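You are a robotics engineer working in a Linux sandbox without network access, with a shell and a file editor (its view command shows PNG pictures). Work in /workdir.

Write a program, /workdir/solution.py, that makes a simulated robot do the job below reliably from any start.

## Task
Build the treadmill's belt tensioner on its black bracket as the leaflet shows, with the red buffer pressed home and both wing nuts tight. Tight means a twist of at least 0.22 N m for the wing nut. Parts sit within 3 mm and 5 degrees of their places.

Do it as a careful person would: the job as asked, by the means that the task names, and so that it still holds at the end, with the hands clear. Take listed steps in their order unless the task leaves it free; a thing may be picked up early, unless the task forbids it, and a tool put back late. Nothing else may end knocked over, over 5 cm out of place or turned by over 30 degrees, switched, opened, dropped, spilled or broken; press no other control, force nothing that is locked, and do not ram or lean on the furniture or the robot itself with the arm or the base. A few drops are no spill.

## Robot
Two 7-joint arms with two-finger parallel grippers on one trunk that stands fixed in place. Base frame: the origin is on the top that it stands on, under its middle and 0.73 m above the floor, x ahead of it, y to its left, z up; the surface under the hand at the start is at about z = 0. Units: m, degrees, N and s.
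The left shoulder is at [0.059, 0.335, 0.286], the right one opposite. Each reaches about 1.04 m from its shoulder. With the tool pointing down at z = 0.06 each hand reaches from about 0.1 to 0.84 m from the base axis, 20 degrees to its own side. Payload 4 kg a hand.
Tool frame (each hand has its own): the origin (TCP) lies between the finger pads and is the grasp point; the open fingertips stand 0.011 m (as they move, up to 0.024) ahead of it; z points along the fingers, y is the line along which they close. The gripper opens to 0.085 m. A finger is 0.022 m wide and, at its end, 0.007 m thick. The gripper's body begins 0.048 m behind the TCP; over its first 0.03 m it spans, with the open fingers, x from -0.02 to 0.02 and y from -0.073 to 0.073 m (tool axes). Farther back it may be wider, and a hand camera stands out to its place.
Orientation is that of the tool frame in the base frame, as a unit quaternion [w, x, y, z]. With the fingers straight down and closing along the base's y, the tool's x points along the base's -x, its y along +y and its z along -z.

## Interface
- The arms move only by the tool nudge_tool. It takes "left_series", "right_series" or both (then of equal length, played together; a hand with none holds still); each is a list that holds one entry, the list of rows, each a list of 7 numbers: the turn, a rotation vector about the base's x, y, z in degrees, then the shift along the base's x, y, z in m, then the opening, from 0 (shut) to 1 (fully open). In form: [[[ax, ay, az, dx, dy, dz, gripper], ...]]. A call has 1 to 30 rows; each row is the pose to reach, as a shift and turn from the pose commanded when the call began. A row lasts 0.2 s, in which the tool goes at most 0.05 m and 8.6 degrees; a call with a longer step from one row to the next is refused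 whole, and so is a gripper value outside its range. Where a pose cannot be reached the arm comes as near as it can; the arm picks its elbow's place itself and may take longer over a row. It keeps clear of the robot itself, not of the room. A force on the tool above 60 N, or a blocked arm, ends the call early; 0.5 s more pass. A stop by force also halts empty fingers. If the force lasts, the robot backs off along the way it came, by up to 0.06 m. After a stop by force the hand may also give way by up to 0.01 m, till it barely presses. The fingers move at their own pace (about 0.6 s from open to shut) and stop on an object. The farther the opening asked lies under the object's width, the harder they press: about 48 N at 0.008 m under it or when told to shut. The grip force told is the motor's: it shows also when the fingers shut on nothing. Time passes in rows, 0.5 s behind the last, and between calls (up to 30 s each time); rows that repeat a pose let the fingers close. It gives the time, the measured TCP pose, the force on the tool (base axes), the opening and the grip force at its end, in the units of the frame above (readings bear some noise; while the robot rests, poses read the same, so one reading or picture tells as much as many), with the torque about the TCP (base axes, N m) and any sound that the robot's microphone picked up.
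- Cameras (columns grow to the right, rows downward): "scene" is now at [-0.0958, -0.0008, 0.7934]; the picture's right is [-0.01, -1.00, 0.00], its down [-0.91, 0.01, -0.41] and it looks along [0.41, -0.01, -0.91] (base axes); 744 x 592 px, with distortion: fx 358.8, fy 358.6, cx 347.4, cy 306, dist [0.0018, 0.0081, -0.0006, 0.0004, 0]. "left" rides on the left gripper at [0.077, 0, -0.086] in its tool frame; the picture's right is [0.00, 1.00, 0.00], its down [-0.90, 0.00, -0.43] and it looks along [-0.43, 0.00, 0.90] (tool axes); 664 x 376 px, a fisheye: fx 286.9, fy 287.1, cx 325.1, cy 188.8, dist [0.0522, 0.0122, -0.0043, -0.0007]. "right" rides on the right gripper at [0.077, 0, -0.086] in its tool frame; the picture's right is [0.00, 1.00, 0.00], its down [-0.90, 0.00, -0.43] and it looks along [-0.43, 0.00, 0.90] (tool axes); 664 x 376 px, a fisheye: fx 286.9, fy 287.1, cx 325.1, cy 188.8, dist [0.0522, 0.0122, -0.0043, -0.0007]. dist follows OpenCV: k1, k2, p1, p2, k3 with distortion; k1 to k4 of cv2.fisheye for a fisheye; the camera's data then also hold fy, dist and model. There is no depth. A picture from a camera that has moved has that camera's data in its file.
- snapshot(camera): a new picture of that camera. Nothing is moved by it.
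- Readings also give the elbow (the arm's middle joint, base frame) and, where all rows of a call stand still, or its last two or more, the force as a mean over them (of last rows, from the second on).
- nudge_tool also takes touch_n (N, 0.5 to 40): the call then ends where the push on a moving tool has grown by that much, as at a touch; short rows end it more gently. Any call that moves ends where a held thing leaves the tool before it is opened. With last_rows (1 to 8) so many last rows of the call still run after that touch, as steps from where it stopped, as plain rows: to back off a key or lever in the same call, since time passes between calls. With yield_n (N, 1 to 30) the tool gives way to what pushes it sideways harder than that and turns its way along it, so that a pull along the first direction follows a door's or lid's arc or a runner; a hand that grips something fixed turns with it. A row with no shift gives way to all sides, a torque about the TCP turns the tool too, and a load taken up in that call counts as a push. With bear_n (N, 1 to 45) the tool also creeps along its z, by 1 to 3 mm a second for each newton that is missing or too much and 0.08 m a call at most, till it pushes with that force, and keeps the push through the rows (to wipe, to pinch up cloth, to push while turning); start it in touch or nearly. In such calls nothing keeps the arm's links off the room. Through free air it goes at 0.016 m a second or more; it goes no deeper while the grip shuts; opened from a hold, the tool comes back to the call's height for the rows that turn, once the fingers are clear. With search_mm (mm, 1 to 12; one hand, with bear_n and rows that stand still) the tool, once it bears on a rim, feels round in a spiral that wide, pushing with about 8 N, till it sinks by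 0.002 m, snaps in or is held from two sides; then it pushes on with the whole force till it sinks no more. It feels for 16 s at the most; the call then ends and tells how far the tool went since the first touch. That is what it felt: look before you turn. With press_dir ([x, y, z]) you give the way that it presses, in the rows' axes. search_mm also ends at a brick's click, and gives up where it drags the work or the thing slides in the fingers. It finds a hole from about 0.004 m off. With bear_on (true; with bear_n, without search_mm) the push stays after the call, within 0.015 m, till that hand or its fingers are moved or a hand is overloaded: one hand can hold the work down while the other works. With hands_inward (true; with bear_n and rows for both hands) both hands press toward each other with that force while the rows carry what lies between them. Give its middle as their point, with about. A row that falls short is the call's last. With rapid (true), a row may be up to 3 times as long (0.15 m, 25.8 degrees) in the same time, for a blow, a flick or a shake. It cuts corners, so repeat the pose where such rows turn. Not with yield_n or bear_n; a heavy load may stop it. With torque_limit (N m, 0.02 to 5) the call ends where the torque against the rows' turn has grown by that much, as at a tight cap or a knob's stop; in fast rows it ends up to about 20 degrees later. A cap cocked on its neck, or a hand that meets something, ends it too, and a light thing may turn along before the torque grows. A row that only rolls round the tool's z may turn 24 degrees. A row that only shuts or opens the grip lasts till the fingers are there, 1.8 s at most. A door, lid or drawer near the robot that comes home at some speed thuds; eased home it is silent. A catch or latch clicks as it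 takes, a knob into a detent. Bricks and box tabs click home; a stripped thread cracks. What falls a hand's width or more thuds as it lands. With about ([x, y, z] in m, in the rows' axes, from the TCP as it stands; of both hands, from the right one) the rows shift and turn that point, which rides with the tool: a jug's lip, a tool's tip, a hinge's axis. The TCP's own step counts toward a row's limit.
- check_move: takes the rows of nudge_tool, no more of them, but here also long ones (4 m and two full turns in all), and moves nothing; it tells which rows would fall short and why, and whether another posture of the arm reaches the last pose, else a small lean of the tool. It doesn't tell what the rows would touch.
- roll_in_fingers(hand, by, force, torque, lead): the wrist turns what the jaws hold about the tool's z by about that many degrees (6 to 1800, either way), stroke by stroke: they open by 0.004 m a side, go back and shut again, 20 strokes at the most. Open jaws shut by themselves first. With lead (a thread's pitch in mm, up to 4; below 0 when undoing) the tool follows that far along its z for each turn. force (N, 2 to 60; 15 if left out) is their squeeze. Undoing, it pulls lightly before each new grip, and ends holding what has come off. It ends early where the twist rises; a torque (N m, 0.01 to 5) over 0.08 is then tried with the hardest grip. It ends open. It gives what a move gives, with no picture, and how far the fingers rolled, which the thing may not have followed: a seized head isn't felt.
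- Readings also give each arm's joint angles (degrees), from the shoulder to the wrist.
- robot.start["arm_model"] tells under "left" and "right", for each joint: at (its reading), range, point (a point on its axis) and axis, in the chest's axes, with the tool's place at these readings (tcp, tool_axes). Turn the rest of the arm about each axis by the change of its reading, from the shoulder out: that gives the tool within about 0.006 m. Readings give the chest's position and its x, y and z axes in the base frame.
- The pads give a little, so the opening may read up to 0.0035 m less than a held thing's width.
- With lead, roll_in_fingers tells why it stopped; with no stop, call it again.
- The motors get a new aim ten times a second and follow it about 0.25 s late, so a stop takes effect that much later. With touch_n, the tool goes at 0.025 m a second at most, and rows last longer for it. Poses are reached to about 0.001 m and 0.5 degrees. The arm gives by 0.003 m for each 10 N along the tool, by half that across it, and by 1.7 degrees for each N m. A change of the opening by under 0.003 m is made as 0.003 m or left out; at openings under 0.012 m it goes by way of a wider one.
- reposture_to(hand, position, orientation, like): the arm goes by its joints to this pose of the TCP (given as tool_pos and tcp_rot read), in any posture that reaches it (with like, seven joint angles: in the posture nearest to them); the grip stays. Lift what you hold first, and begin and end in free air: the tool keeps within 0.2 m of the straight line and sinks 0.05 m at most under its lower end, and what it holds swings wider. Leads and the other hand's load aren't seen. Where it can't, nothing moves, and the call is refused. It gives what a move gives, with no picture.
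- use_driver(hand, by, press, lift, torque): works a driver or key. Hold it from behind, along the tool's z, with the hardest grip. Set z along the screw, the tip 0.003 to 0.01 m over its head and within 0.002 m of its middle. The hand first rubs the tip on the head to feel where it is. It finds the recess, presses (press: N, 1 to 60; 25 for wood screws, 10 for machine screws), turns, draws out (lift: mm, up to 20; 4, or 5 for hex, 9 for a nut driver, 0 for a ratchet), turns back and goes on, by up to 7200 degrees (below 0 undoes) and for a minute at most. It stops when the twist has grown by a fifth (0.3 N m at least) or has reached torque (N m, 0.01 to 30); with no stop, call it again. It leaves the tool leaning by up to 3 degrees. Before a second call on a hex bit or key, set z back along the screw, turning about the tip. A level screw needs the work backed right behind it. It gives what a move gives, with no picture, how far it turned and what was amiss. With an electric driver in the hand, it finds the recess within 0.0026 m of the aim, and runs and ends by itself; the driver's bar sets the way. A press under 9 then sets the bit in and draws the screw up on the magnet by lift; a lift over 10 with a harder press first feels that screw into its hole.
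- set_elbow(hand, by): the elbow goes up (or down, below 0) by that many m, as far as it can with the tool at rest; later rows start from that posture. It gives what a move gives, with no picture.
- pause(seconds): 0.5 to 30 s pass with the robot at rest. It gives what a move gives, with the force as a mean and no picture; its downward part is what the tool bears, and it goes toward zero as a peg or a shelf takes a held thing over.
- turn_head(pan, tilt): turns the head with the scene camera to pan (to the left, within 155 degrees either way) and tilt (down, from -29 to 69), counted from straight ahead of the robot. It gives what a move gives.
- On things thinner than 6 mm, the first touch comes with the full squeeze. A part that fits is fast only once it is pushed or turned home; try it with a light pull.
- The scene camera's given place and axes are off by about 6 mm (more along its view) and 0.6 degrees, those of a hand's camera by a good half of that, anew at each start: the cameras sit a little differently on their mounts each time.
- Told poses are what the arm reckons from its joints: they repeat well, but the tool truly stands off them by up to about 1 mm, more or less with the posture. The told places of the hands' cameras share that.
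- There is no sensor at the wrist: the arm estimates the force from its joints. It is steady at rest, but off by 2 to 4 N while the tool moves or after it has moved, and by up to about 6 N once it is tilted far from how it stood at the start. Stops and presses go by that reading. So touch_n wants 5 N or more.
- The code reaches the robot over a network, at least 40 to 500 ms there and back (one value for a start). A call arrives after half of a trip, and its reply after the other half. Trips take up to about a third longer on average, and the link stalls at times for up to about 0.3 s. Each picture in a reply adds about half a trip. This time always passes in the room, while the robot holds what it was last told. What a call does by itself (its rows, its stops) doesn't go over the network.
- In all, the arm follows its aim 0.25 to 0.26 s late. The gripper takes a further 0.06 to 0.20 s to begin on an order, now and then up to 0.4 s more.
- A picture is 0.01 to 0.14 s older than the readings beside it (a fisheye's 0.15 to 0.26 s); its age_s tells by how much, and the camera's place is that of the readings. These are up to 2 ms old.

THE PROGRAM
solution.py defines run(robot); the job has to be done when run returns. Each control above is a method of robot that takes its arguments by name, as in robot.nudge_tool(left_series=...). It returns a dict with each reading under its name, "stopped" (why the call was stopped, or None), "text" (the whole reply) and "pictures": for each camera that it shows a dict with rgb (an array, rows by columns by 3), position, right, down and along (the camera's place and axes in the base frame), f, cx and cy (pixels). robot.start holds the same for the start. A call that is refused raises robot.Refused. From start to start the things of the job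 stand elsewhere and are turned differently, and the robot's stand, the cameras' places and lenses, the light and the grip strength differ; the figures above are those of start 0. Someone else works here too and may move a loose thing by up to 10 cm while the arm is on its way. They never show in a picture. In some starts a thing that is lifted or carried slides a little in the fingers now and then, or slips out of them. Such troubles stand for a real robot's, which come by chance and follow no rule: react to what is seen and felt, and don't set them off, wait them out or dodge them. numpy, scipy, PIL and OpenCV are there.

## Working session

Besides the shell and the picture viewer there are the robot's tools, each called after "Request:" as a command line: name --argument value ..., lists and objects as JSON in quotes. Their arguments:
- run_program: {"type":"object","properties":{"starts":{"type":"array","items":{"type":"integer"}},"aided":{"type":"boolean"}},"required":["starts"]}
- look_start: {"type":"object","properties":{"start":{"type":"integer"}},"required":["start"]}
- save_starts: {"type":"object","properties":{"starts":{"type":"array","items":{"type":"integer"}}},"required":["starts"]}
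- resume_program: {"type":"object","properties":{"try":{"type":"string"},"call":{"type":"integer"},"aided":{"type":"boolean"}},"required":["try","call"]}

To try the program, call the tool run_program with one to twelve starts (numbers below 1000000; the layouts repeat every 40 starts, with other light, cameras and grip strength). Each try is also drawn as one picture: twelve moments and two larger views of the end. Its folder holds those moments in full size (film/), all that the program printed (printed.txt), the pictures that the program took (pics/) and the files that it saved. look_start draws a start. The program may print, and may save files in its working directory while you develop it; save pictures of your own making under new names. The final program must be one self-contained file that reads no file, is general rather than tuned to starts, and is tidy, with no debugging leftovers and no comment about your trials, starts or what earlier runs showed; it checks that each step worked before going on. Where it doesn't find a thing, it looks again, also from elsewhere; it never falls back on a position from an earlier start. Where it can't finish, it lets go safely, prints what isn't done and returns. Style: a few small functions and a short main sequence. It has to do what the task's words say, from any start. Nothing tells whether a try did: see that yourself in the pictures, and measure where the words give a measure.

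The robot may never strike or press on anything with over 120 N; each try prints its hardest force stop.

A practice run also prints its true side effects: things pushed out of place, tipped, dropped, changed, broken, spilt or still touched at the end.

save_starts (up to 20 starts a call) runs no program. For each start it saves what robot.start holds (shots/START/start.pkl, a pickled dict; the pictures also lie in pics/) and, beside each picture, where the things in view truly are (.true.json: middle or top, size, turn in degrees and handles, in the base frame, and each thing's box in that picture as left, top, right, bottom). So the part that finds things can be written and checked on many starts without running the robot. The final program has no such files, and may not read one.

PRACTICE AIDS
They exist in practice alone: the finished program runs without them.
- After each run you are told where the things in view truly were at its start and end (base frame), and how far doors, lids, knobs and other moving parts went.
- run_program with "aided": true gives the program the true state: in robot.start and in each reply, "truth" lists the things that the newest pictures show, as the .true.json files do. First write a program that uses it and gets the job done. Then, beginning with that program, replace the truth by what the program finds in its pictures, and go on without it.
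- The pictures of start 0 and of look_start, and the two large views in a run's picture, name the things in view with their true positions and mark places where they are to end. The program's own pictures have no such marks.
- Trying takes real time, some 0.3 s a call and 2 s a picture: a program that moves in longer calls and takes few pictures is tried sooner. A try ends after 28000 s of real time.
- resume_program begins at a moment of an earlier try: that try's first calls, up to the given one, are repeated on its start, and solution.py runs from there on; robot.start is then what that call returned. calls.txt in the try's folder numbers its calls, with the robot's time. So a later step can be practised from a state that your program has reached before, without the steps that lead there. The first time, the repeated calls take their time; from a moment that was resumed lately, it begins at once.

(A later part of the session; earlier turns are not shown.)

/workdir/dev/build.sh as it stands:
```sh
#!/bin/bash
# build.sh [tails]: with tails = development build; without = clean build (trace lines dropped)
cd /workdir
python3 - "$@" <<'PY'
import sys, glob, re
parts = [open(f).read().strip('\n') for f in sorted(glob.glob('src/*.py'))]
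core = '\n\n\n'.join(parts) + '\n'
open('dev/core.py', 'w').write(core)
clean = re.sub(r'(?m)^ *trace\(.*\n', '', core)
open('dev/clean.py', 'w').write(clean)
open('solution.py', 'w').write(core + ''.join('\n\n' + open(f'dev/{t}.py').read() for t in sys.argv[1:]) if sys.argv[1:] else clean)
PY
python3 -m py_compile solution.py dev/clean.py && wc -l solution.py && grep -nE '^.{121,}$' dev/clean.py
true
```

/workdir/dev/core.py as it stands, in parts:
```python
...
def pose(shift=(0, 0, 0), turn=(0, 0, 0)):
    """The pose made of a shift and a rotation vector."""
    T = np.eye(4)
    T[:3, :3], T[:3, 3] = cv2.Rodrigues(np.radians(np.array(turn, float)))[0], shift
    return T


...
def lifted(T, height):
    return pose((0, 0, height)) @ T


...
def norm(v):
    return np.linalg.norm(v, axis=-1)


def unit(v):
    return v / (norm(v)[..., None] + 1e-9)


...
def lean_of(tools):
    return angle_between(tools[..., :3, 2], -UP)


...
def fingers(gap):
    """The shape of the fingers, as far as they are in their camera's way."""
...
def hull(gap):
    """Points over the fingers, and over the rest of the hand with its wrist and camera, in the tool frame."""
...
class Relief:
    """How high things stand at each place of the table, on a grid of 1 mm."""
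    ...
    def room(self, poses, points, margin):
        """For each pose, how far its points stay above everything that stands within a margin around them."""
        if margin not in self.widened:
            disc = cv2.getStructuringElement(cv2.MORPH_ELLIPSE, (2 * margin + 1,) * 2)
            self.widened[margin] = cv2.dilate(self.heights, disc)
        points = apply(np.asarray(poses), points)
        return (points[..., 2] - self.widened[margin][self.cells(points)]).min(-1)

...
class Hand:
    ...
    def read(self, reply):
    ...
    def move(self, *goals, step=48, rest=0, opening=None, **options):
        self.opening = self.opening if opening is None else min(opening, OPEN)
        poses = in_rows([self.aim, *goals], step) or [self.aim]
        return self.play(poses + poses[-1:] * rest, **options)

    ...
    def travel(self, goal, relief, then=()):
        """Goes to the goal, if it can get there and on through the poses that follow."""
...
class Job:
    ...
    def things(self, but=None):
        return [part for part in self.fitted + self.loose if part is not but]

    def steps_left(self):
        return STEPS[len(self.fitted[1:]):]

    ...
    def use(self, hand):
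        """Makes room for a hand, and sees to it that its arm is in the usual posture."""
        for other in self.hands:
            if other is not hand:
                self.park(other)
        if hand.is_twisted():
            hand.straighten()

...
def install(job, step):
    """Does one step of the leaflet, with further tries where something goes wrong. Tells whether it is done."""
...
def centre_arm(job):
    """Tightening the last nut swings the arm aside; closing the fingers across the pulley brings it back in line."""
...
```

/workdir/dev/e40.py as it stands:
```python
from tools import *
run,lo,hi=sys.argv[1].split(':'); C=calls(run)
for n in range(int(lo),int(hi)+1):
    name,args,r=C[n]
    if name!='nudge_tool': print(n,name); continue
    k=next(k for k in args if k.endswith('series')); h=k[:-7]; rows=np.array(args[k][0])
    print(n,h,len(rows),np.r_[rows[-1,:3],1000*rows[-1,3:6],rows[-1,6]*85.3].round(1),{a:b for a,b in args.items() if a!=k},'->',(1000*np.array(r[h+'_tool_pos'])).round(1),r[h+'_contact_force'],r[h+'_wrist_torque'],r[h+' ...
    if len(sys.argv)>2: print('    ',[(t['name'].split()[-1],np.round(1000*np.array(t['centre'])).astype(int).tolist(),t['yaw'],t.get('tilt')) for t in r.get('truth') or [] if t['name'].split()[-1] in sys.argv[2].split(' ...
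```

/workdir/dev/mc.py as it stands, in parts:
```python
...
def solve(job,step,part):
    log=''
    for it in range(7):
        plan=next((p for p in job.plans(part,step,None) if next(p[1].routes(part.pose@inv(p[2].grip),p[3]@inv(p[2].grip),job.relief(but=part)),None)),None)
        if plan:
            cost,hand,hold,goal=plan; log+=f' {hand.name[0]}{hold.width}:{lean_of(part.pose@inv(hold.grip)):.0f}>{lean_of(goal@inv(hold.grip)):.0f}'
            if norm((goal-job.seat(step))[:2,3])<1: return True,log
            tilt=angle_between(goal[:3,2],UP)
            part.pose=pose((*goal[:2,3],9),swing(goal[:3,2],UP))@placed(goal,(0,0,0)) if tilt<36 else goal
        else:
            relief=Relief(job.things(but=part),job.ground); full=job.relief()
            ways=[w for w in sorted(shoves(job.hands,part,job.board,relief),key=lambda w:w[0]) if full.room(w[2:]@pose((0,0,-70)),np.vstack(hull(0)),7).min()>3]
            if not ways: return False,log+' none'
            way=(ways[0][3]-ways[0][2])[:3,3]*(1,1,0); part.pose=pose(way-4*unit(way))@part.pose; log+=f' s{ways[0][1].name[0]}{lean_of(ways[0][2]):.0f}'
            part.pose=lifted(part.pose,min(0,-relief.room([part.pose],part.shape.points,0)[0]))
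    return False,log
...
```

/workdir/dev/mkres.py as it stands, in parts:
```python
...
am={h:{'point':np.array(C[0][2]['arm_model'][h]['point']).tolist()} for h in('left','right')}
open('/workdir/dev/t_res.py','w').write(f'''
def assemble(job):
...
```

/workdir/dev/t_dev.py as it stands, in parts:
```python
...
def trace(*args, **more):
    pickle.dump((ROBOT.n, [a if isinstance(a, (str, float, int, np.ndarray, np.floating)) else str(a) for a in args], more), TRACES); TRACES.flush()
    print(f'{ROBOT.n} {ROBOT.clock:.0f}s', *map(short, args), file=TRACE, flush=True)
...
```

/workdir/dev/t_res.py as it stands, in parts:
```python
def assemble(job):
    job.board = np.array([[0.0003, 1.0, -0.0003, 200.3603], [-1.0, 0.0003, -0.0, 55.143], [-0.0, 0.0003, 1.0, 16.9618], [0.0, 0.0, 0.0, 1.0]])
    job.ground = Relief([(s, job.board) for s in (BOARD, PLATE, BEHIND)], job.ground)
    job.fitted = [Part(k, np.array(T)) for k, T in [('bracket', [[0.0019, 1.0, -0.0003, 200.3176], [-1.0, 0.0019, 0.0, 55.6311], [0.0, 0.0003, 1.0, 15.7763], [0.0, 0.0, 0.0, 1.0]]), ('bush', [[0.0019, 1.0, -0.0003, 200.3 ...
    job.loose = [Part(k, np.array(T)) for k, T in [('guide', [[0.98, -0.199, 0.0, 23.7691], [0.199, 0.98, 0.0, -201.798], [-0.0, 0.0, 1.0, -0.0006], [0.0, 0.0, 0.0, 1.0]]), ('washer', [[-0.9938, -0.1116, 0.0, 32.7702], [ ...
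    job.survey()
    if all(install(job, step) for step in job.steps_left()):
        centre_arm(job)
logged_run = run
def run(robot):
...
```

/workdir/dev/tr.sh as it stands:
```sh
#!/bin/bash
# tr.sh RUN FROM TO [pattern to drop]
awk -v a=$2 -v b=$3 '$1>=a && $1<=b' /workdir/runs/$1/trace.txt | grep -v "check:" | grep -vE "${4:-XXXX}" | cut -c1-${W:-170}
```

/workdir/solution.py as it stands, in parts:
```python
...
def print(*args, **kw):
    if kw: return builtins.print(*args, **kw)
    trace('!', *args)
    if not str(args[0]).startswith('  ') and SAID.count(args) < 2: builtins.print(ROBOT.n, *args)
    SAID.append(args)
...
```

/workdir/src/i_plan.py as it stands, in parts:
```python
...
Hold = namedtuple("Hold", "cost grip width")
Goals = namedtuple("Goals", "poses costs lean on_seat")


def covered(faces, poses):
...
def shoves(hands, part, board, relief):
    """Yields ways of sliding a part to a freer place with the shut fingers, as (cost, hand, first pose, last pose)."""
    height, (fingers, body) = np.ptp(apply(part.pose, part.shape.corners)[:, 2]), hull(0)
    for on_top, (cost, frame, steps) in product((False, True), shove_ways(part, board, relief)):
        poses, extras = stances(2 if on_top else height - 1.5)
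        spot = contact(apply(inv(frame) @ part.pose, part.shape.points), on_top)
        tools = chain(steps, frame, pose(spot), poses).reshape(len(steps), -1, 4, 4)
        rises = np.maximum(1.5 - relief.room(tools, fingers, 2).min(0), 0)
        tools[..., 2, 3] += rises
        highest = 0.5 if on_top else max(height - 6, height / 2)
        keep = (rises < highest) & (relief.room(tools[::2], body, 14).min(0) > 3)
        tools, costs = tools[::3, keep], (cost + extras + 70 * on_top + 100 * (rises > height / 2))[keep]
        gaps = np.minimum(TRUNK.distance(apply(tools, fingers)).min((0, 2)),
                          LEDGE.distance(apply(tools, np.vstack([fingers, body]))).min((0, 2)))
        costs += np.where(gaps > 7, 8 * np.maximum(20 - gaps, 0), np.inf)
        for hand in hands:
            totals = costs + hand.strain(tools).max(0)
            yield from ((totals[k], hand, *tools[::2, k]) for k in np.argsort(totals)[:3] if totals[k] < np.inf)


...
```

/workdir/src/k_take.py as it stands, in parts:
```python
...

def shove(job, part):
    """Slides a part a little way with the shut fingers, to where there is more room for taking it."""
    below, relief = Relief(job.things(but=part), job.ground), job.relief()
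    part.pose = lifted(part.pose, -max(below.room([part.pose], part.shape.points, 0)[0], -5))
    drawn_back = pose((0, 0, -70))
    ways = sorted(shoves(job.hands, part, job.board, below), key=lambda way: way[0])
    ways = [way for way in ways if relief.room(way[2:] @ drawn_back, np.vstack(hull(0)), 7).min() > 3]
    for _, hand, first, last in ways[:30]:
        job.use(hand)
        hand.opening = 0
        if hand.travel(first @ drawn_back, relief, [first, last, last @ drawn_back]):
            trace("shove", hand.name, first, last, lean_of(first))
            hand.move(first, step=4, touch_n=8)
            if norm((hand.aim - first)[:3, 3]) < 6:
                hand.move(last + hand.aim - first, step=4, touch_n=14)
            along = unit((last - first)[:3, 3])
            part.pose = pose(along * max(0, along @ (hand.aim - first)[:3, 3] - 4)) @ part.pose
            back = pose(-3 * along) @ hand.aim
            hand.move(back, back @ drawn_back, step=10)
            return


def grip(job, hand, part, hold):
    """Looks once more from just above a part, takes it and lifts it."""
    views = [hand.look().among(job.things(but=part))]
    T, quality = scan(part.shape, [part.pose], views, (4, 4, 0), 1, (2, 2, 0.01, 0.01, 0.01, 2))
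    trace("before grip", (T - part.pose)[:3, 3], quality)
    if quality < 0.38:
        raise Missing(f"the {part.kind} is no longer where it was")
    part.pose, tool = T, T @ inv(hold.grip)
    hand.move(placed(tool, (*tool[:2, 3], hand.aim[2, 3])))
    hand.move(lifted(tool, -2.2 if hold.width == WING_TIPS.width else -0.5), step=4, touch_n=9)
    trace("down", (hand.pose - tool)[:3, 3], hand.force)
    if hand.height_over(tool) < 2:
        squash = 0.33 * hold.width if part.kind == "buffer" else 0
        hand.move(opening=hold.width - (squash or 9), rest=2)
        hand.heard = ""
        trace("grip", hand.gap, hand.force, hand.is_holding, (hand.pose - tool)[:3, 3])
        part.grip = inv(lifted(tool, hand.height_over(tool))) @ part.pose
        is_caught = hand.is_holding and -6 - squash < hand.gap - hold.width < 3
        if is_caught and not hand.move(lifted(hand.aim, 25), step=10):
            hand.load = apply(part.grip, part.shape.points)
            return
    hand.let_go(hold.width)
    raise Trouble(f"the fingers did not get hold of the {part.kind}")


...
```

```bash
cd /workdir; export OMP_NUM_THREADS=1; dev/py e40.py 032_start330:45:50 | cut -c1-260; grep -E "shove|inspect|! washer" runs/032_start330/trace.txt | cut -c1-170; W=230 dev/tr.sh 032_start330 50 92 | head -3;  awk '$1>=50 && $1<=92' runs/032_start330/trace.txt | grep check: | cut -c1-190 | head -8
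```

```text
45 check_move
46 left 29 [  48.8   13.1   28.1 -230.7 -822.7 -281.8    0. ] {} -> [  69.1 -123.2   67.8] [-0.9, 2.1, 1.8] [-0.61, -0.32, -0.05] 0.0 [69.5, 74.2, -28.5, 47.9, 5.1, 106.9, -120.4]  
47 left 18 [  0.    0.    0.  -26.8  46.4 -45.    0. ] {'touch_n': 8} -> [ 42.8 -76.4  23.5] [-0.2, 1.3, 1.2] [-0.48, -0.11, -0.19] 0.0 [68.2, 72.5, -28.0, 64.0, 4.7, 92.9, -120.8]  
48 left 12 [  0.    0.    0.   22.5 -39.    0.    0. ] {'touch_n': 14} -> [  64.9 -115.    22.7] [-2.2, 1.5, 1.3] [-0.59, -0.32, -0.27] 0.0 [69.8, 77.0, -26.7, 50.3, 5.1, 101.9, -118.8]  
49 left 9 [  0.    0.    0.   25.3 -43.8  45.    0. ] {} -> [  90.1 -158.7   68.6] [-1.5, 1.9, 0.9] [-0.62, -0.2, -0.16] 0.0 [73.1, 79.9, -21.7, 30.0, 1.5, 117.7, -116.4]  
50 check_move
37 965s inspect right washer <34.5,-56.8,-0.0 -0.0,-0.0,-62.7> <32.4,-57.4,-0.0 0.0,-0.0,157.8> 0.92
46 983s shove left <42.5,-76.3,23.2 -126.4,-33.9,15.8> <65.0,-115.2,23.2 -126.4,-33.9,15.8> 50.00
49 993s ! washer: the washer could not be taken as it lay
92 1019s inspect right washer <52.9,-92.9,0.0 0.0,-0.0,138.3> <44.4,-97.3,5.3 -0.0,-0.0,21.3> 0.09
92 1019s ! washer: the washer is no longer where it was
125 1078s inspect right washer <34.6,-56.7,-0.0 -0.0,-0.0,-2.9> <32.5,-57.6,-0.0 0.0,-0.0,149.6> 0.92
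144 1097s shove left <43.9,-75.7,23.2 -126.4,-33.9,15.8> <56.4,-97.4,23.2 -126.4,-33.9,15.8> 50.00
147 1106s ! washer: the washer could not be taken as it lay
189 1129s inspect right washer <43.0,-75.8,0.0 0.0,-0.0,145.5> <34.1,-65.5,5.9 -9.8,-28.7,-37.0> 0.29
189 1129s ! washer: the washer is no longer where it was
222 1184s inspect right washer <34.9,-57.3,-0.0 0.0,-0.0,117.7> <32.5,-57.6,-0.0 -0.0,0.0,-175.4> 0.90
231 1200s shove left <41.7,-75.5,23.2 -126.4,-33.9,15.8> <64.2,-114.4,23.2 -126.4,-33.9,15.8> 50.00
234 1210s ! washer: the washer could not be taken as it lay
277 1236s inspect right washer <53.0,-93.1,0.0 0.0,-0.0,159.8> <43.0,-83.1,14.6 38.9,-6.7,156.3> 0.10
277 1236s ! washer: the washer is no longer where it was
310 1294s inspect right washer <339.2,-92.7,4.0 -73.8,-8.3,-151.2> <346.7,-96.9,15.3 6.1,-31.8,21.1> 0.40
310 1294s ! washer: the washer is no longer where it was
343 1350s inspect right washer <34.5,-56.9,-0.0 -0.0,-0.0,-158.8> <32.6,-57.7,-0.0 0.0,-0.0,171.1> 0.91
352 1368s shove left <43.5,-75.0,23.2 -126.4,-33.9,15.8> <66.0,-114.0,23.2 -126.4,-33.9,15.8> 50.00
355 1378s ! washer: the washer could not be taken as it lay
398 1404s inspect right washer <53.1,-93.2,0.0 0.0,-0.0,153.3> <45.6,-101.1,9.0 -0.0,0.0,171.0> 0.08
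398 1404s ! washer: the washer is no longer where it was
429 1455s inspect left washer <333.6,-93.0,9.0 -0.0,-0.0,-69.5> <342.4,-91.0,7.5 -17.6,-36.6,-49.2> 0.46
429 1455s ! washer: the washer is no longer where it was
464 1515s inspect right washer <34.4,-56.9,-0.0 0.0,-0.0,7.9> <32.5,-57.5,-0.0 0.0,-0.0,130.5> 0.93
483 1534s shove left <43.4,-75.9,23.2 -126.4,-33.9,15.8> <55.9,-97.5,23.2 -126.4,-33.9,15.8> 50.00
486 1542s ! washer: the washer could not be taken as it lay
528 1565s inspect right washer <43.0,-75.7,0.0 0.0,-0.0,126.7> <35.0,-65.1,6.0 -9.1,-29.2,-33.8> 0.31
528 1565s ! washer: the washer is no longer where it was
561 1623s inspect right washer <34.0,-56.8,-0.0 -0.0,-0.0,-167.1> <32.7,-57.4,-0.0 0.0,-0.0,123.9> 0.92
580 1640s shove left <42.6,-76.3,23.2 -126.4,-33.9,15.8> <55.1,-97.9,23.2 -126.4,-33.9,15.8> 50.00
583 1649s ! washer: the washer could not be taken as it lay
625 1672s inspect right washer <43.2,-75.6,0.0 0.0,-0.0,109.0> <34.9,-65.3,6.2 -9.6,-30.1,-34.4> 0.29
625 1672s ! washer: the washer is no longer where it was
656 1721s inspect left washer <335.0,-90.9,11.6 -28.0,-33.4,-76.4> <343.8,-91.1,11.1 -13.8,-38.8,-37.5> 0.47
656 1721s ! washer: what looked like a washer is a wing nut
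689 1777s inspect left washer <343.6,-94.1,17.0 -20.3,-38.7,-52.7> <351.6,-98.0,24.7 3.0,-40.0,8.3> 0.50
689 1777s ! washer: what looked like a washer is a wing nut
92 1019s inspect right washer <52.9,-92.9,0.0 0.0,-0.0,138.3> <44.4,-97.3,5.3 -0.0,-0.0,21.3> 0.09
92 1019s ! washer: the washer is no longer where it was
50 993s !    check: left hand would fall short: row 1 (row 1: joint 6 at its end (1 is at the shoulder); short by 0.077 m and 0.0 degrees; another posture of the arm reac
51 993s !    check: left hand would fall short: row 1 (row 1: joint 6 at its end (1 is at the shoulder); short by 0.107 m and 0.0 degrees; another posture of the arm reac
52 993s !    check: left hand would fall short: row 1, 2 (row 1: joint 6 at its end (1 is at the shoulder); short by 0.162 m and 1.0 degrees; another posture of the arm r
53 993s !    check: left hand would fall short: row 1, 2 (row 1: joint 6 at its end (1 is at the shoulder); short by 0.251 m and 1.0 degrees; another posture of the arm r
54 993s !    check: left hand would fall short: row 1, 2, 3, 4, 5, 6 (row 1: joint 6 at its end (1 is at the shoulder); short by 0.077 m and 0.0 degrees; another posture 
55 993s !    check: left hand would fall short: row 1 (row 1: joint 6 at its end (1 is at the shoulder); short by 0.077 m and 0.0 degrees; another posture of the arm reac
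56 993s !    check: left hand would fall short: row 1 (row 1: joint 6 at its end (1 is at the shoulder); short by 0.107 m and 0.0 degrees; another posture of the arm reac
57 993s !    check: left hand would fall short: row 1, 2 (row 1: joint 6 at its end (1 is at the shoulder); short by 0.162 m and 1.0 degrees; another posture of the arm r
```

```bash
cd /workdir; export OMP_NUM_THREADS=1; python3 - <<'E'
s=open('/workdir/src/i_plan.py').read()
s=s.replace('''    """Yields ways of sliding a part to a freer place with the shut fingers, as (cost, hand, first pose, last pose)."""''','''    """Yields ways of sliding a part to a freer place with the shut fingers."""''')
s=s.replace('''            yield from ((totals[k], hand, *tools[::2, k]) for k in np.argsort(totals)[:3] if totals[k] < np.inf)
''','''            best = [k for k in np.argsort(totals)[:3] if totals[k] < np.inf]
            yield from (Shove(totals[k], hand, tools[::2, k], on_top) for k in best)
''')
s=s.replace('''Goals = namedtuple("Goals", "poses costs lean on_seat")
''','''Goals = namedtuple("Goals", "poses costs lean on_seat")
Shove = namedtuple("Shove", "cost hand ends on_top")
''')
open('/workdir/src/i_plan.py','w').write(s)
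s=open('/workdir/src/k_take.py').read()
a=s.index('def shove('); b=s.index('def grip(')
s=s[:a]+'''def slide(hand, first, last, on_top):
    """Sets the fingers behind a part or on its top, and moves them along. Gives how far the part should have gone."""
    along = unit((last - first)[:3, 3])
    hand.move(first, step=4, touch_n=8)
    if norm((hand.aim - first)[:3, 3]) < 6:
        if on_top:
            hand.move(lifted(hand.aim, -7), step=1, touch_n=7)
            hand.move(lifted(hand.aim, -2.5))
        hand.move(last + hand.aim - first, step=4, touch_n=14)
    gone = along * max(0, along @ (hand.aim - first)[:3, 3] - 4)
    hand.move(lifted(pose(-3 * along) @ hand.aim, 4))
    return gone


def shove(job, part):
    """Slides a part a little way with the shut fingers, to where there is more room for taking it."""
    below, relief = Relief(job.things(but=part), job.ground), job.relief()
    part.pose = lifted(part.pose, -max(below.room([part.pose], part.shape.points, 0)[0], -5))
    drawn_back = pose((0, 0, -70))
    ways = sorted(shoves(job.hands, part, job.board, below), key=lambda way: way.cost)
    ways = [way for way in ways if relief.room(way.ends @ drawn_back, np.vstack(hull(0)), 7).min() > 3]
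    for _, hand, (first, last), on_top in ways[:30]:
        job.use(hand)
        hand.opening = 0
        if hand.travel(first @ drawn_back, relief, [first, last, last @ drawn_back]):
            trace("shove", hand.name, first, last, lean_of(first), on_top)
            part.pose = pose(slide(hand, first, last, on_top)) @ part.pose
            hand.move(hand.aim @ drawn_back, step=10)
            return


'''+s[b:]
open('/workdir/src/k_take.py','w').write(s)
s=open('/workdir/dev/mc.py').read()
s=s.replace("full.room(w[2:]@pose","full.room(w.ends@pose").replace("way=(ways[0][3]-ways[0][2])[:3,3]","way=(ways[0].ends[1]-ways[0].ends[0])[:3,3]").replace("log+=f' s{ways[0][1].name[0]}{lean_of(ways[0][2]):.0f}'","log+=f' {\"sd\"[ways[0].on_top]}{ways[0][1].name[0]}{lean_of(ways[0].ends[0]):.0f}'")
open('/workdir/dev/mc.py','w').write(s)
s=open('/workdir/dev/t_res.py').read()
s=s.replace("    if all(install(job, step) for step in job.steps_left()):\n        centre_arm(job)\n","    install(job, job.steps_left()[0])\n")
s+='''
FETCHES = []
counted_fetch = fetch
def fetch(job, step):
    FETCHES.append(1)
    if len(FETCHES) > 5: raise RuntimeError('enough')
    return counted_fetch(job, step)
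'''
open('/workdir/dev/t_res.py','w').write(s)
E
dev/build.sh t_log t_dev t_res; dev/py mc.py list 15,17,40,42,57,97
```

```text
1797 solution.py
15 ok   spacer tilt 90 [171. -58.   9.] board [ 62. -80.]  sl20 l18:15>56 l18:0>0 8s
17 ok   pulley tilt 90 [ 116. -189.   28.] board [ 294. -133.]  sr35 r55:41>48 l55:0>0 7s
40 ok   nut tilt 123 [333. -29.  16.] board [34. 81.]  sr0 l39:3>30 r39:0>63 r16:0>0 9s
42 ok   nut tilt 123 [335. -39.  16.] board [144.  85.]  sl0 r39:3>30 r39:0>63 l16:0>0 10s
57 ok   nut tilt 123 [331.  64.  16.] board [41. 81.]  sr0 r39:3>30 r39:0>63 l16:0>0 10s
97 FAIL nut tilt 123 [ 299. -157.   24.] board [111.  49.]  sr20 sr20 sr0 sr0 sr0 sr0 sr0 17s
```

Request:
resume_program --try "029_start330" --call 539 --aided true

```text
start 330: the program ran to its end; ended at 1074 s after 129 calls; force stops 0; side effects: none; picture: runs/033_start330/film.png
truly, at the start (base frame, m): pivot bush middle [0.108, 0.058, 0.011], turned -82.0 degrees; swing arm middle [0.226, 0.22, 0.05], turned -54.0 degrees; thick washer middle [0.33, 0.15, 0.019], turned -90.0 degrees; axle spacer middle [0.118, -0.02, 0.006], turned -161.0 degrees; ball bearing middle [0.17, -0.22, 0.022], turned -90.0 degrees; idler pulley middle [0.249, -0.187, 0.023], turned 113.0 degrees; ball bearing middle [0.335, -0.22, 0.022], turned -90.0 degrees; thick washer middle [0.33, -0.145, 0.019], turned -90.0 degrees; belt guide middle [0.023, -0.202, 0.031], turned -168.0 degrees; stop buffer middle [0.135, 0.252, 0.021], turned -45.0 degrees; wing nut middle [0.352, 0.093, 0.017], turned -164.0 degrees; wing nut middle [0.343, -0.095, 0.017], turned -36.0 degrees; tensioner leaflet middle [0.55, 0.2, 0.133], turned -90.0 degrees; peg tin middle [0.56, -0.21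, 0.02], turned -90.0 degrees; peg middle [0.54, -0.3, 0.008], turned -6.0 degrees; tensioner parts board middle [0.285, 0.0, 0.011], turned -90.0 degrees
truly, at the end (base frame, m): swing arm middle [0.201, 0.008, 0.062], turned -90.0 degrees; thick washer middle [0.201, -0.039, 0.079], turned -142.0 degrees; idler pulley middle [0.201, -0.039, 0.063], turned 109.0 degrees; ball bearing middle [0.201, -0.04, 0.072], turned -92.0 degrees; thick washer middle [0.201, 0.055, 0.041], turned -47.0 degrees; belt guide middle [0.023, -0.202, 0.031], turned -168.0 degrees; stop buffer middle [0.201, 0.005, 0.029], turned 37.0 degrees; wing nut middle [0.201, 0.055, 0.053], turned -125.0 degrees; wing nut middle [0.341, -0.094, 0.017], turned -36.0 degrees; teal t-shirt middle [0.482, -0.678, 0.022], its own corners (two of the hem, then the upper outer ends) [[0.524, -0.698, 0.001], [0.489, -0.664, 0.022], [0.566, -0.745, 0.003], [0.514, -0.604, 0.001]], the middle of its top edge [0.382, -0.756, 0.004], 24% lying open; serviette middle [0.04, -0.773, 0.017], its own corners [[0.043, -0.704, 0.003], [-0.029, -0.76, 0.001], [0.02, -0.909, 0.001], [0.12, -0.77, 0.001]], 34% lying open
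52 washer: the washer could not be taken as it lay
129 Not done: nut, guide
```

```bash
cd /workdir; grep -vE 'check:|aside|peck' runs/033_start330/trace.txt | cut -c1-190 | head -50
```

```text
30 938s survey <200.4,55.1,17.0 0.0,-0.0,-90.0> guide [  24. -201.   31.] washer [ 34. -57.   2.] nut [342. -94.  17.]
30 938s fetch washer
37 964s inspect right washer <34.4,-56.9,-0.0 0.0,-0.0,9.8> <32.6,-57.6,-0.0 0.0,-0.0,145.7> 0.89
46 982s shove left <43.3,-76.1,23.2 -126.4,-33.9,15.8> <65.8,-115.1,23.2 -126.4,-33.9,15.8> 50.00 True
52 995s ! washer: the washer could not be taken as it lay
52 995s fetch washer
95 1022s inspect right washer <53.1,-93.1,0.0 0.0,-0.0,125.1> <53.9,-94.3,-0.0 -0.0,-0.0,-42.9> 0.93
100 1038s plan left 23.35 25 lean 0.00 then 0.02 <201.1,-39.8,76.0 0.0,-0.0,-29.8>
101 1038s before grip 1.4,-1.0,-0.0 0.74
103 1040s down -0.2,0.0,-0.5 -1.2,1.2,0.8
104 1042s grip 23.20 -1.2,1.2,0.7 True -0.2,-0.1,-0.5
117 1052s held washer <-0.0,0.2,-0.1 -0.4,-0.4,-0.0> 0.77 <-0.6,0.7,-1.1 -0.4,-0.3,-0.0> 0.77 <-1.2,1.3,-2.3 0.0,0.3,0.0> 0.76
117 1052s base <0.4,0.3,0.3 -0.0,-0.0,-0.2> 0.70
124 1065s press 2.60 0.26 0.1,1.0,2.6 13.20 
127 1068s FITTED washer
129 1074s ! Not done: nut, guide
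129 1074s end real 209.86 cpu 27.15
```

```bash
cd /workdir; export OMP_NUM_THREADS=1; cp -r src bak/src_ctx12b; dev/build.sh; grep -nE "trace|truth|TODO|print\(" solution.py; python3 -m pyflakes solution.py 2>&1 | head; python3 - <<'E'
import ast,re
src=open('/workdir/solution.py').read(); t=ast.parse(src)
names=[n.name for n in ast.walk(t) if isinstance(n,(ast.FunctionDef,ast.ClassDef))]
names+=[x.id for n in t.body if isinstance(n,ast.Assign) for tg in n.targets for x in ast.walk(tg) if isinstance(x,ast.Name)]
names+=[a.asname or a.name for n in t.body if isinstance(n,(ast.Import,ast.ImportFrom)) for a in n.names]
print('unused',[n for n in names if len(re.findall(r'\b'+n+r'\b',src))<2])
for f in ast.walk(t):
    if isinstance(f,ast.FunctionDef):
        st={x.id for x in ast.walk(f) if isinstance(x,ast.Name) and isinstance(x.ctx,ast.Store)}|{a.arg for a in f.args.args}
        ld={x.id for x in ast.walk(f) if isinstance(x,ast.Name) and isinstance(x.ctx,ast.Load)}
        if st-ld-{'_','self'}: print(f.name,st-ld-{'_','self'})
print(sorted(((f.end_lineno-f.lineno+1,f.name) for f in ast.walk(t) if isinstance(f,ast.FunctionDef)),reverse=True)[:8])
E
dev/py smoke.py 63 | tail -3
```

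```text
1696 solution.py
1630:            print(f"{step.kind}: {trouble}")
1652:            print(f"{step.kind}: {trouble}")
1675:    print(f"The pulley stands {abs(aside):.1f} mm off the middle of the bracket.")
1694:            print(trouble)
1696:        print("Not done:", ", ".join(step.kind for step in job.steps_left()))
python3.13: No module named pyflakes
unused ['__iter__']
edges {'eye'}
edges {'eye'}
[(27, 'screw'), (25, 'press'), (22, 'holds_on'), (21, 'hover'), (20, 'refine'), (20, 'grip'), (19, 'shoves'), (19, 'fit_lying')]
fitted 12
```

```bash
cd /workdir; sed -n '/^# -* shapes/,/^# -* free space/p' solution.py | head -380; grep -n "^# --" solution.py
```

```text
# ----------------------------------------------------------------------------------------------- shapes

def line(a, b, spacing):
    """Points along a straight edge, and their tangents."""
    along = np.subtract(b, a, dtype=float)
    count = max(2, int(norm(along) / spacing))
    return a + (np.arange(count)[:, None] + 0.5) / count * along, np.tile(unit(along), (count, 1))


def circle(radius, z, spacing):
    angles = np.linspace(0, 2 * np.pi, max(12, int(2 * np.pi * radius / spacing)), endpoint=False)
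    c, s = np.cos(angles), np.sin(angles)
    return np.c_[radius * c, radius * s, z + 0 * c], np.c_[-s, c, 0 * c]


def joined(edges, frame=np.eye(4)):
    points, tangents = (np.vstack(part) for part in zip(*edges))
    return apply(frame, points), tangents @ frame[:3, :3].T


class Cylinder:
    def __init__(self, radius, z0, z1, x=0, y=0):
        self.radius, self.z0, self.z1, self.frame = radius, z0, z1, pose((x, y, 0))
        self.corners = joined([circle(radius, z, radius / 4) for z in (z0, z1)], self.frame)[0]

    def distance(self, points):
        p = points - self.frame[:3, 3]
        return np.maximum(norm(p[..., :2]) - self.radius, np.maximum(self.z0 - p[..., 2], p[..., 2] - self.z1))

    def span(self, points, rays):
        """How far along the rays from the points the solid begins and ends."""
        p, square = points - self.frame[:3, 3], (rays[:, :2] ** 2).sum(1) + 1e-9
        nearest = -(p[:, :2] * rays[:, :2]).sum(1) / square
        half = np.sqrt(np.maximum(nearest ** 2 - ((p[:, :2] ** 2).sum(1) - self.radius ** 2) / square, 0))
        ends = np.sort([(z - p[:, 2]) / (rays[:, 2] + 1e-9) for z in (self.z0, self.z1)], 0)
        return np.maximum(nearest - half, ends[0]), np.minimum(nearest + half, ends[1])

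    def edges(self, eye, spacing):
        """Both rims, and the two lines that bound the mantle as seen from the eye."""
        edges = [circle(self.radius, z, spacing) for z in (self.z0, self.z1)]
        x, y, _ = eye - self.frame[:3, 3]
        if np.hypot(x, y) > self.radius:
            for side in (-1, 1):
                angle = np.arctan2(y, x) + side * np.arccos(self.radius / np.hypot(x, y))
                foot = self.radius * np.array([np.cos(angle), np.sin(angle), 0])
                edges.append(line(foot + self.z0 * UP, foot + self.z1 * UP, spacing))
        return joined(edges, self.frame)


class Prism:
    """A convex outline, given counterclockwise, drawn out from z0 to z1 of a frame."""

    def __init__(self, outline, z0, z1, frame=np.eye(4)):
        self.low, self.high = (apply(frame, [(x, y, z) for x, y in outline]) for z in (z0, z1))
        self.corners = np.vstack([self.low, self.high])
        up = frame[:3, 2]
        self.normals = np.vstack([unit(np.cross(np.roll(self.low, -1, 0) - self.low, up)), -up, up])
        self.offsets = (self.normals * np.vstack([self.low, self.low[0], self.high[0]])).sum(1)
        self.lines = {}

    def distance(self, points):
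        return (points @ self.normals.T - self.offsets).max(-1)

    def span(self, points, rays):
        slopes = rays @ self.normals.T + 1e-9
        crossings = (self.offsets - points @ self.normals.T) / slopes
        return np.where(slopes < 0, crossings, -1e9).max(1), np.where(slopes > 0, crossings, 1e9).min(1)

    def edges(self, eye, spacing):
        if spacing not in self.lines:
            ends = [*zip(self.low, np.roll(self.low, -1, 0)), *zip(self.high, np.roll(self.high, -1, 0))]
            ends += zip(self.low, self.high) if len(self.low) == 4 else []
            self.lines[spacing] = joined([line(a, b, spacing) for a, b in ends])
        return self.lines[spacing]


def box(x0, x1, y0, y1, z0, z1, frame=np.eye(4)):
    return Prism([(x0, y0), (x1, y0), (x1, y1), (x0, y1)], z0, z1, frame)


class Shape:
    """Solids less their bores. Marks are circles (radius, z) on the surface; sides that mirror show no edges."""

    def __init__(self, solids, bores=(), marks=(), spacing=1.5, mirrors=False):
        self.solids, self.bores, self.marks, self.spacing, self.mirrors = solids, bores, marks, spacing, mirrors
        self.corners = np.vstack([solid.corners for solid in solids])
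        self.middle = (self.corners.min(0) + self.corners.max(0)) / 2
        self.radius = norm(self.corners - self.middle).max()

    def distance(self, points):
        return np.min([solid.distance(points) for solid in self.solids], 0)

    @cached_property
    def points(self):
        """Points spread through the whole shape."""
        lattice = np.array(list(product(*np.linspace(self.corners.min(0), self.corners.max(0), 12).T)))
        return np.vstack([self.corners[::2], lattice[self.distance(lattice) < 0.1]])

    def hides(self, points, eye):
        """Which of the points cannot be seen from the eye."""
        rays = unit(eye - points)
        hollows, through = [bore.span(points, rays) for bore in self.bores], 0
        for solid in self.solids:
            begin, end = solid.span(points, rays)
            begin, end = np.maximum(begin, 0), np.minimum(end, norm(eye - points))
            through = through + np.maximum(end - begin, 0)
            for a, b in hollows:
                through = through - np.maximum(np.minimum(end, b) - np.maximum(begin, a), 0)
        return through > 0.3

    def edges(self, eye):
        """The points of the edges that can be seen from the eye, and their tangents."""
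        points, tangents = joined([solid.edges(eye, self.spacing) for solid in (*self.solids, *self.bores)]
                                  + [circle(radius, z, self.spacing) for radius, z in self.marks])
        keep = ~self.hides(points, eye)
        for bore in self.bores:
            keep &= bore.distance(points) > -0.1
        if self.mirrors and abs(unit(eye - self.middle)[2]) > 0.5:
            keep &= (points - self.middle)[:, 2] * np.sign((eye - self.middle)[2]) > self.middle[2] - 0.1
        return points[keep], tangents[keep]


class Group:
    """Placed shapes that move as one, taken in the frame of a pose."""

    def __init__(self, things, frame):
        self.members = [(shape, inv(frame) @ T) for shape, T in things]
        self.middle = self.members[0][0].middle

    def edges(self, eye):
        points, tangents = joined([joined([shape.edges(apply(inv(T), eye))], T) for shape, T in self.members])
        keep = ~np.any([shape.hides(apply(inv(T), points), apply(inv(T), eye)) for shape, T in self.members], 0)
        return points[keep], tangents[keep]


# ------------------------------------------------------------------------------------------------ parts

WING = [(7.3, 1.7), (12, 3.4), (19.6, 11.2), (19.1, 17.6), (17.2, 20), (11.6, 19.3), (7.3, 11.3)]
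SHAPES = {
    "bush": Shape([Cylinder(14.7, 0, 8), Cylinder(8.8, 8, 21.6)], [Cylinder(5.5, 0, 21.6)]),
    "buffer": Shape([Cylinder(12.9, 0, 7), Cylinder(7.8, 7, 22.3)], [Cylinder(4.3, 0, 22.3)]),
    "arm": Shape([box(-20, 115, -18, 18, 0, 12), Cylinder(5, 12, 52, x=95), Cylinder(4, 52, 74, x=95)],
                 [Cylinder(9.6, 0, 12), Cylinder(8.65, 0, 12, x=50)], spacing=2.5),
    "washer": Shape([Cylinder(12, 0, 4)], [Cylinder(4.8, 0, 4)], mirrors=True),
    "nut": Shape([Cylinder(8, 0, 10)] + [Prism(WING, -1.75, 1.75, rot_z(a) @ rot_x(90)) for a in (0, 180)],
                 [Cylinder(4.5, 0, 10)], spacing=1.2),
    "spacer": Shape([Cylinder(9, 0, 12)], [Cylinder(5.7, 0, 12)], spacing=1.2),
    "bearing": Shape([Cylinder(14.5, 0, 9)], [Cylinder(5.6, 0, 9)], list(product((7.5, 12.7), (0, 9))), mirrors=True),
    "pulley": Shape([Cylinder(27.5, 0, 2.5), Cylinder(24, 2.5, 25.5), Cylinder(27.5, 25.5, 28)],
                    [Cylinder(15.5, 0, 9), Cylinder(8, 9, 19), Cylinder(15.5, 19, 28)], spacing=2.5),
    "guide": Shape([box(-9, 9, -36, 36, 0, 62)], [Cylinder(3.4, 0, 26, y=y) for y in (-24, 24)], spacing=2.5),
    "bracket": Shape([Cylinder(5, 0, 20), Cylinder(4, 20, 43), Cylinder(4, 0, 21, x=50),
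                      box(85.5, 110.5, -15, 15, 0, 8), *(Cylinder(3, 0, 25, x=138, y=y) for y in (24, -24))]),
}
FREE_MIDDLE = (55, 130, 0)
PLATE = Shape([box(-40, 150, -50, 50, -8, 0)], spacing=5)
BOARD = Shape([box(-265, 375, -70, 240, -17, -8), *(box(x - 4, x + 4, 30, 70, -8, 0) for x in (-100, -200)),
               *(box(7.5, 102.5, y - 5, y + 5, -8, -2) for y in (-56, 56)),
               *(box(x - 5, x + 5, -25, 25, -8, -2) for x in (-46, 156)),
               *(Cylinder(radius, z0, z1, x, y) for x, y in ((-95, 130), (200, 130), (275, 135), (275, -30), (210, -30))
                 for radius, z0, z1 in ((8, -8, 0), (3.5, 0, 4)))], spacing=5)


# --------------------------------------------------------------------------------------------- pictures

MOUNT = pose((76.8, 0, -85.6), (0, -25.48, 0)) @ rot_z(90)
OPEN = 85.3


def fingertip(gap):
    """How far the fingertips stand ahead of the TCP."""
    return np.sqrt(57.1 ** 2 - (gap / 2 - 4.9) ** 2) - 32.7


def fingers(gap):
    """The shape of the fingers, as far as they are in their camera's way."""
    y, z = gap / 2, fingertip(gap)
    outlines = [(12, [(y - 0.5, z + 1), (y - 0.5, z - 38), (y + 9.5, z - 38), (y + 9.5, z + 1)]),
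                (15, [(y + 4, z - 8), (y + 4, z - 58), (y + 34, z - 58), (y + 30, z - 44), (y + 14, z - 8)]),
                (21, [(y + 10, z - 37), (y + 1, z - 40), (5, -76), (60, -90), (y + 32, z - 50)])]
    return Shape([Prism(outline, -half, half, rot_z(a) @ SIDEWAYS) for half, outline in outlines for a in (0, 180)])


class View:
    """A picture of a hand's fisheye camera, with that hand's pose and the things that may block its sight."""

    def __init__(self, picture, tool, mount, gap):
        self.tool, self.mount, self.blockers = tool, mount, [(fingers(gap), tool)]
        self.rgb = picture["rgb"].astype(np.float32) / 255
        self.balance = np.float32(0.7 / np.percentile(self.rgb.max(2), 80))
        self.focal = np.array([picture["f"], picture["fy"]])
        self.centre = np.array([picture["cx"], picture["cy"]]) - 0.5
        self.bend = np.r_[picture["dist"][::-1], 1]

    def from_hand(self):
        """The same picture, placed in the tool frame."""
        view = copy.copy(self)
        view.tool, view.blockers = np.eye(4), [(shape, inv(self.tool) @ T) for shape, T in self.blockers]
        return view

    def among(self, things):
        """The same picture, with more things that may block its sight."""
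        view = copy.copy(self)
        view.blockers = self.blockers + list(things)
        return view

    @property
    def eye(self):
        return apply(self.tool, self.mount[:3, 3])

    def project(self, points):
        p = (points - self.eye) @ (self.tool @ self.mount)[:3, :3]
        off = norm(p[..., :2]) + 1e-9
        angle = np.minimum(np.arctan2(off, p[..., 2]), 1.5)
        return p[..., :2] * (angle * np.polyval(self.bend, angle ** 2) / off)[..., None] * self.focal + self.centre

    def slopes(self, points):
        """By how many pixels each point moves for a mm along x, y and z."""
        return self.project(points[..., None, :] + np.eye(3)) - self.project(points)[..., None, :]

    def shows(self, points):
        pixels = self.project(points)
        seen = (pixels > 3).all(1) & (pixels < np.subtract(self.rgb.shape[1::-1], 4)).all(1)
        seen &= norm(pixels - self.centre) < 1.1 * self.focal[0]
        for shape, T in self.blockers:
            centre = apply(T, shape.middle) - self.eye
            behind = seen & (norm(np.cross(unit(points - self.eye), centre)) < shape.radius)
            if behind.any():
                seen[behind] = ~shape.hides(apply(inv(T), points[behind]), apply(inv(T), self.eye))
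        return seen

    def colours(self, points):
        """The picture's colours where the points lie."""
        return cv2.remap(self.rgb, np.float32(self.project(points)[None]), None, cv2.INTER_LINEAR)[0]

    def unblocked(self):
        """Which pixels show something other than the blockers."""
        mask = np.ones(self.rgb.shape[:2], np.uint8)
        for shape, T in self.blockers:
            for solid in shape.solids:
                cv2.fillConvexPoly(mask, cv2.convexHull(np.int32(self.project(apply(T, solid.corners)) + 0.5)), 0)
        return cv2.erode(mask, np.ones((3, 3)), borderValue=0)

    def outline(self, shape, T):
        """The edge points of a shape that should show, their pixels, and the normals to the edges there."""
        points, tangents = joined([shape.edges(apply(inv(T), self.eye))], T)
        seen = self.shows(points)
        pixels = self.project(points[seen])
        along = unit(self.project(points[seen] + 0.1 * tangents[seen]) - pixels)
        return points[seen], pixels, np.c_[-along[:, 1], along[:, 0]]

    def nearest_edges(self, pixels, normals, width):
        """How far along each normal the picture's best edge lies, and how clear it is (0 to 1)."""
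        steps = np.arange(-int(2 * width) - 3, int(2 * width) + 4) / 2
        across, aside = pixels[:, None] + normals[:, None] * steps[:, None], normals[:, None, ::-1] * (-1, 1)
        profile = sum(cv2.remap(self.rgb, np.float32(across + k * aside), None, cv2.INTER_CUBIC) for k in (-1, 0, 1))
        slope, steps = norm(profile[:, 4:] + profile[:, 3:-1] - profile[:, 1:-3] - profile[:, :-4]) / 6, steps[3:-3]
        before, here, after = slope[:, :-2], slope[:, 1:-1], slope[:, 2:]
        merit = np.sqrt(here) * (here >= np.maximum(before, after)) * np.exp(-(steps / width) ** 2)
        best = np.arange(len(pixels)), merit.argmax(1)
        fine = 0.25 * (before - after)[best] / np.minimum((before - 2 * here + after)[best], -1e-6)
        return steps[best[1]] + fine.clip(-0.5, 0.5), np.clip(here[best] / 0.1 - 0.2, 0, 1) * (merit[best] > 0)

    @cached_property
    def edge_maps(self):
        """For eight directions, how clear an edge across that direction each pixel is."""
        dx, dy = (cv2.Sobel(cv2.GaussianBlur(self.rgb, (0, 0), 0.7), -1, *order) / 4 for order in ((1, 0), (0, 1)))
        slopes = np.array([norm(dx * np.cos(a) + dy * np.sin(a)) for a in np.pi / 8 * np.arange(8)], np.float32)
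        return np.maximum(slopes - 1.3 * np.roll(slopes, 4, 0) - 0.008, 0) / (slopes + 0.04)


# ---------------------------------------------------------------------------------------------- fitting

FREE, LEVEL = (20, 20, 2, 20, 20, 20), (20, 20, 2, 0.02, 0.02, 20)


def refine(shape, start, views, spread=FREE, widths=(4, 3, 2, 2, 1.5, 1.5)):
    """Moves a shape till its edges lie on those of the pictures; the spread says how far it may shift and turn."""
    T, moved, stiffness = start, np.zeros(6), np.diag(1 / np.square(spread))
    for width in widths:
        middle, rows = apply(T, shape.middle), []
        for view in views:
            points, pixels, normals = view.outline(shape, T)
            if len(points):
                pull = (view.slopes(points) * normals[:, None]).sum(2)
                rows.append(np.c_[pull, np.radians(np.cross(points - middle, pull)),
                                  np.transpose(view.nearest_edges(pixels, normals, width))])
        if not rows:
            break
        rows, step = np.vstack(rows), np.zeros(6)
        slopes, (offsets, clarity) = rows[:, :6], rows[:, 6:].T
        for _ in range(4):
            weighted = slopes.T * clarity / (1 + (3 * (offsets - slopes @ step) / width) ** 2) / 2
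            step = np.linalg.solve(weighted @ slopes + stiffness, weighted @ offsets - stiffness @ moved)
        T, moved = pose(middle + step[:3], step[3:]) @ pose(-middle) @ T, moved + step
    return T


def agreement(shape, T, views):
    """The share of a shape's edges that the pictures show where they should be."""
    hits = [np.zeros(5)]
    for view in views:
        _, pixels, normals = view.outline(shape, T)
        if len(pixels):
            offsets, clarity = view.nearest_edges(pixels, normals, 2)
            hits.append(np.minimum(2 * clarity, 1) * np.exp(-(offsets / 1.2) ** 2))
    return np.concatenate(hits).mean()


class OpenFingers:
    """Edges of the open gripper that its camera sees, in the tool frame."""

    middle = MOUNT[:3, 3]
    lines = [(10.8, 50.2, 8.7, 10.1, 43.75, 9.7), (7.8, 42.65, 11.45, -4.9, 42.65, 11.45),
             (-10.6, 42.65, 6, -10.65, 42.65, -24.5), (7.5, 55.8, -10.1, 7.55, 55.8, -21.4),
             (7.9, 66.3, -33.2, 7.9, 61.1, -31.3), (17.3, 29.15, -48.95, 17.5, 23.75, -55.3),
             (10.75, 13.3, -48.15, 11.35, 7.75, -48.45), (11.35, 49.2, 1, 11.5, 49.05, -22.8),
             (11.5, 43.9, 9.5, 11.6, 43.9, -22.6), (11.9, 49.8, -26.65, 11.45, 46.1, -26.1)]

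    def edges(self, eye):
        return joined([line(*np.reshape(ends, (2, 3)) * (1, side, 1), 1) for ends in self.lines for side in (-1, 1)])


def shift_scores(view, shape, T, shifts, maps):
    """How well the edges of a shape meet those of a picture, for each of many small shifts of its pose."""
    points, pixels, normals = view.outline(shape, T)
    if len(points) < 10:
        return np.zeros(len(shifts))
    some = np.linspace(0, len(points) - 1, min(len(points), 120)).astype(int)
    ways = np.round(np.arctan2(normals[some, 1], normals[some, 0]) * 8 / np.pi).astype(int) % 8
    moves = np.round(shifts @ view.slopes(points.mean(0))).astype(int)
    low, high = moves.min(0), moves.max(0) + 1
    width, height = high - low
    corners = np.clip(np.round(pixels[some]).astype(int) + low + 64, 0, np.subtract(maps.shape[:0:-1], high - low))
    scores = sum(maps[way, y:y + height, x:x + width] for way, (x, y) in zip(ways, corners))
    return scores[moves[:, 1] - low[1], moves[:, 0] - low[0]] / len(some)


def scan(shape, guesses, views, reach, blur, spread=FREE, keep=5):
    """Shifts each guessed pose about within reach, refines the best ones and gives the one that agrees most."""
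    step = max(0.5, max(reach) / 14)
    shifts = np.array(list(product(*(step * np.arange(-int(r / step), int(r / step) + 1) for r in reach))))
    maps = [np.pad(ndimage.gaussian_filter(view.edge_maps, (0, blur, blur)), ((0, 0), (64, 64), (64, 64)))
            for view in views]
    ranked = []
    for T in guesses:
        scores = sum(shift_scores(view, shape, T, shifts, m) for view, m in zip(views, maps))
        ranked.append((scores.max(), pose(shifts[scores.argmax()]) @ T))
    ranked.sort(key=lambda entry: -entry[0])
    fits = [refine(shape, T, views, spread, (3 * blur, 2 * blur, 3, 2, 2, 1.5, 1.5)) for _, T in ranked[:keep]]
    return max(((T, agreement(shape, T, views)) for T in fits), key=lambda entry: entry[1])


def find_mount(views):
    """How a camera truly sits on its hand, from where it sees the open finger pads."""
    views = [view.from_hand() for view in views]
    for view in views:
        view.blockers = []
    guesses = [pose((x, 0, z)) for x in range(-9, 10, 3) for z in range(-14, 15)]
    seen, _ = scan(OpenFingers(), guesses, views, (2, 8, 0), 1, (4, 3, 4, 0.25, 0.25, 0.25))
    return inv(seen) @ MOUNT


# -------------------------------------------------------------------------------------------- free space
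21:# ------------------------------------------------------------------------------------------------ poses
112:# ----------------------------------------------------------------------------------------------- shapes
247:# ------------------------------------------------------------------------------------------------ parts
275:# --------------------------------------------------------------------------------------------- pictures
383:# ---------------------------------------------------------------------------------------------- fitting
475:# -------------------------------------------------------------------------------------------- free space
555:# ------------------------------------------------------------------------------------------------ hands
733:# ---------------------------------------------------------------------------------------------- finding
925:# --------------------------------------------------------------------------------------------- planning
1135:# ------------------------------------------------------------------------------------------------ table
1248:# --------------------------------------------------------------------------------------- taking parts up
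1364:# ------------------------------------------------------------------------------------------ placing parts
1491:# ------------------------------------------------------------------------------------ pressing and turning
1638:# ------------------------------------------------------------------------------------------ the assembly
```

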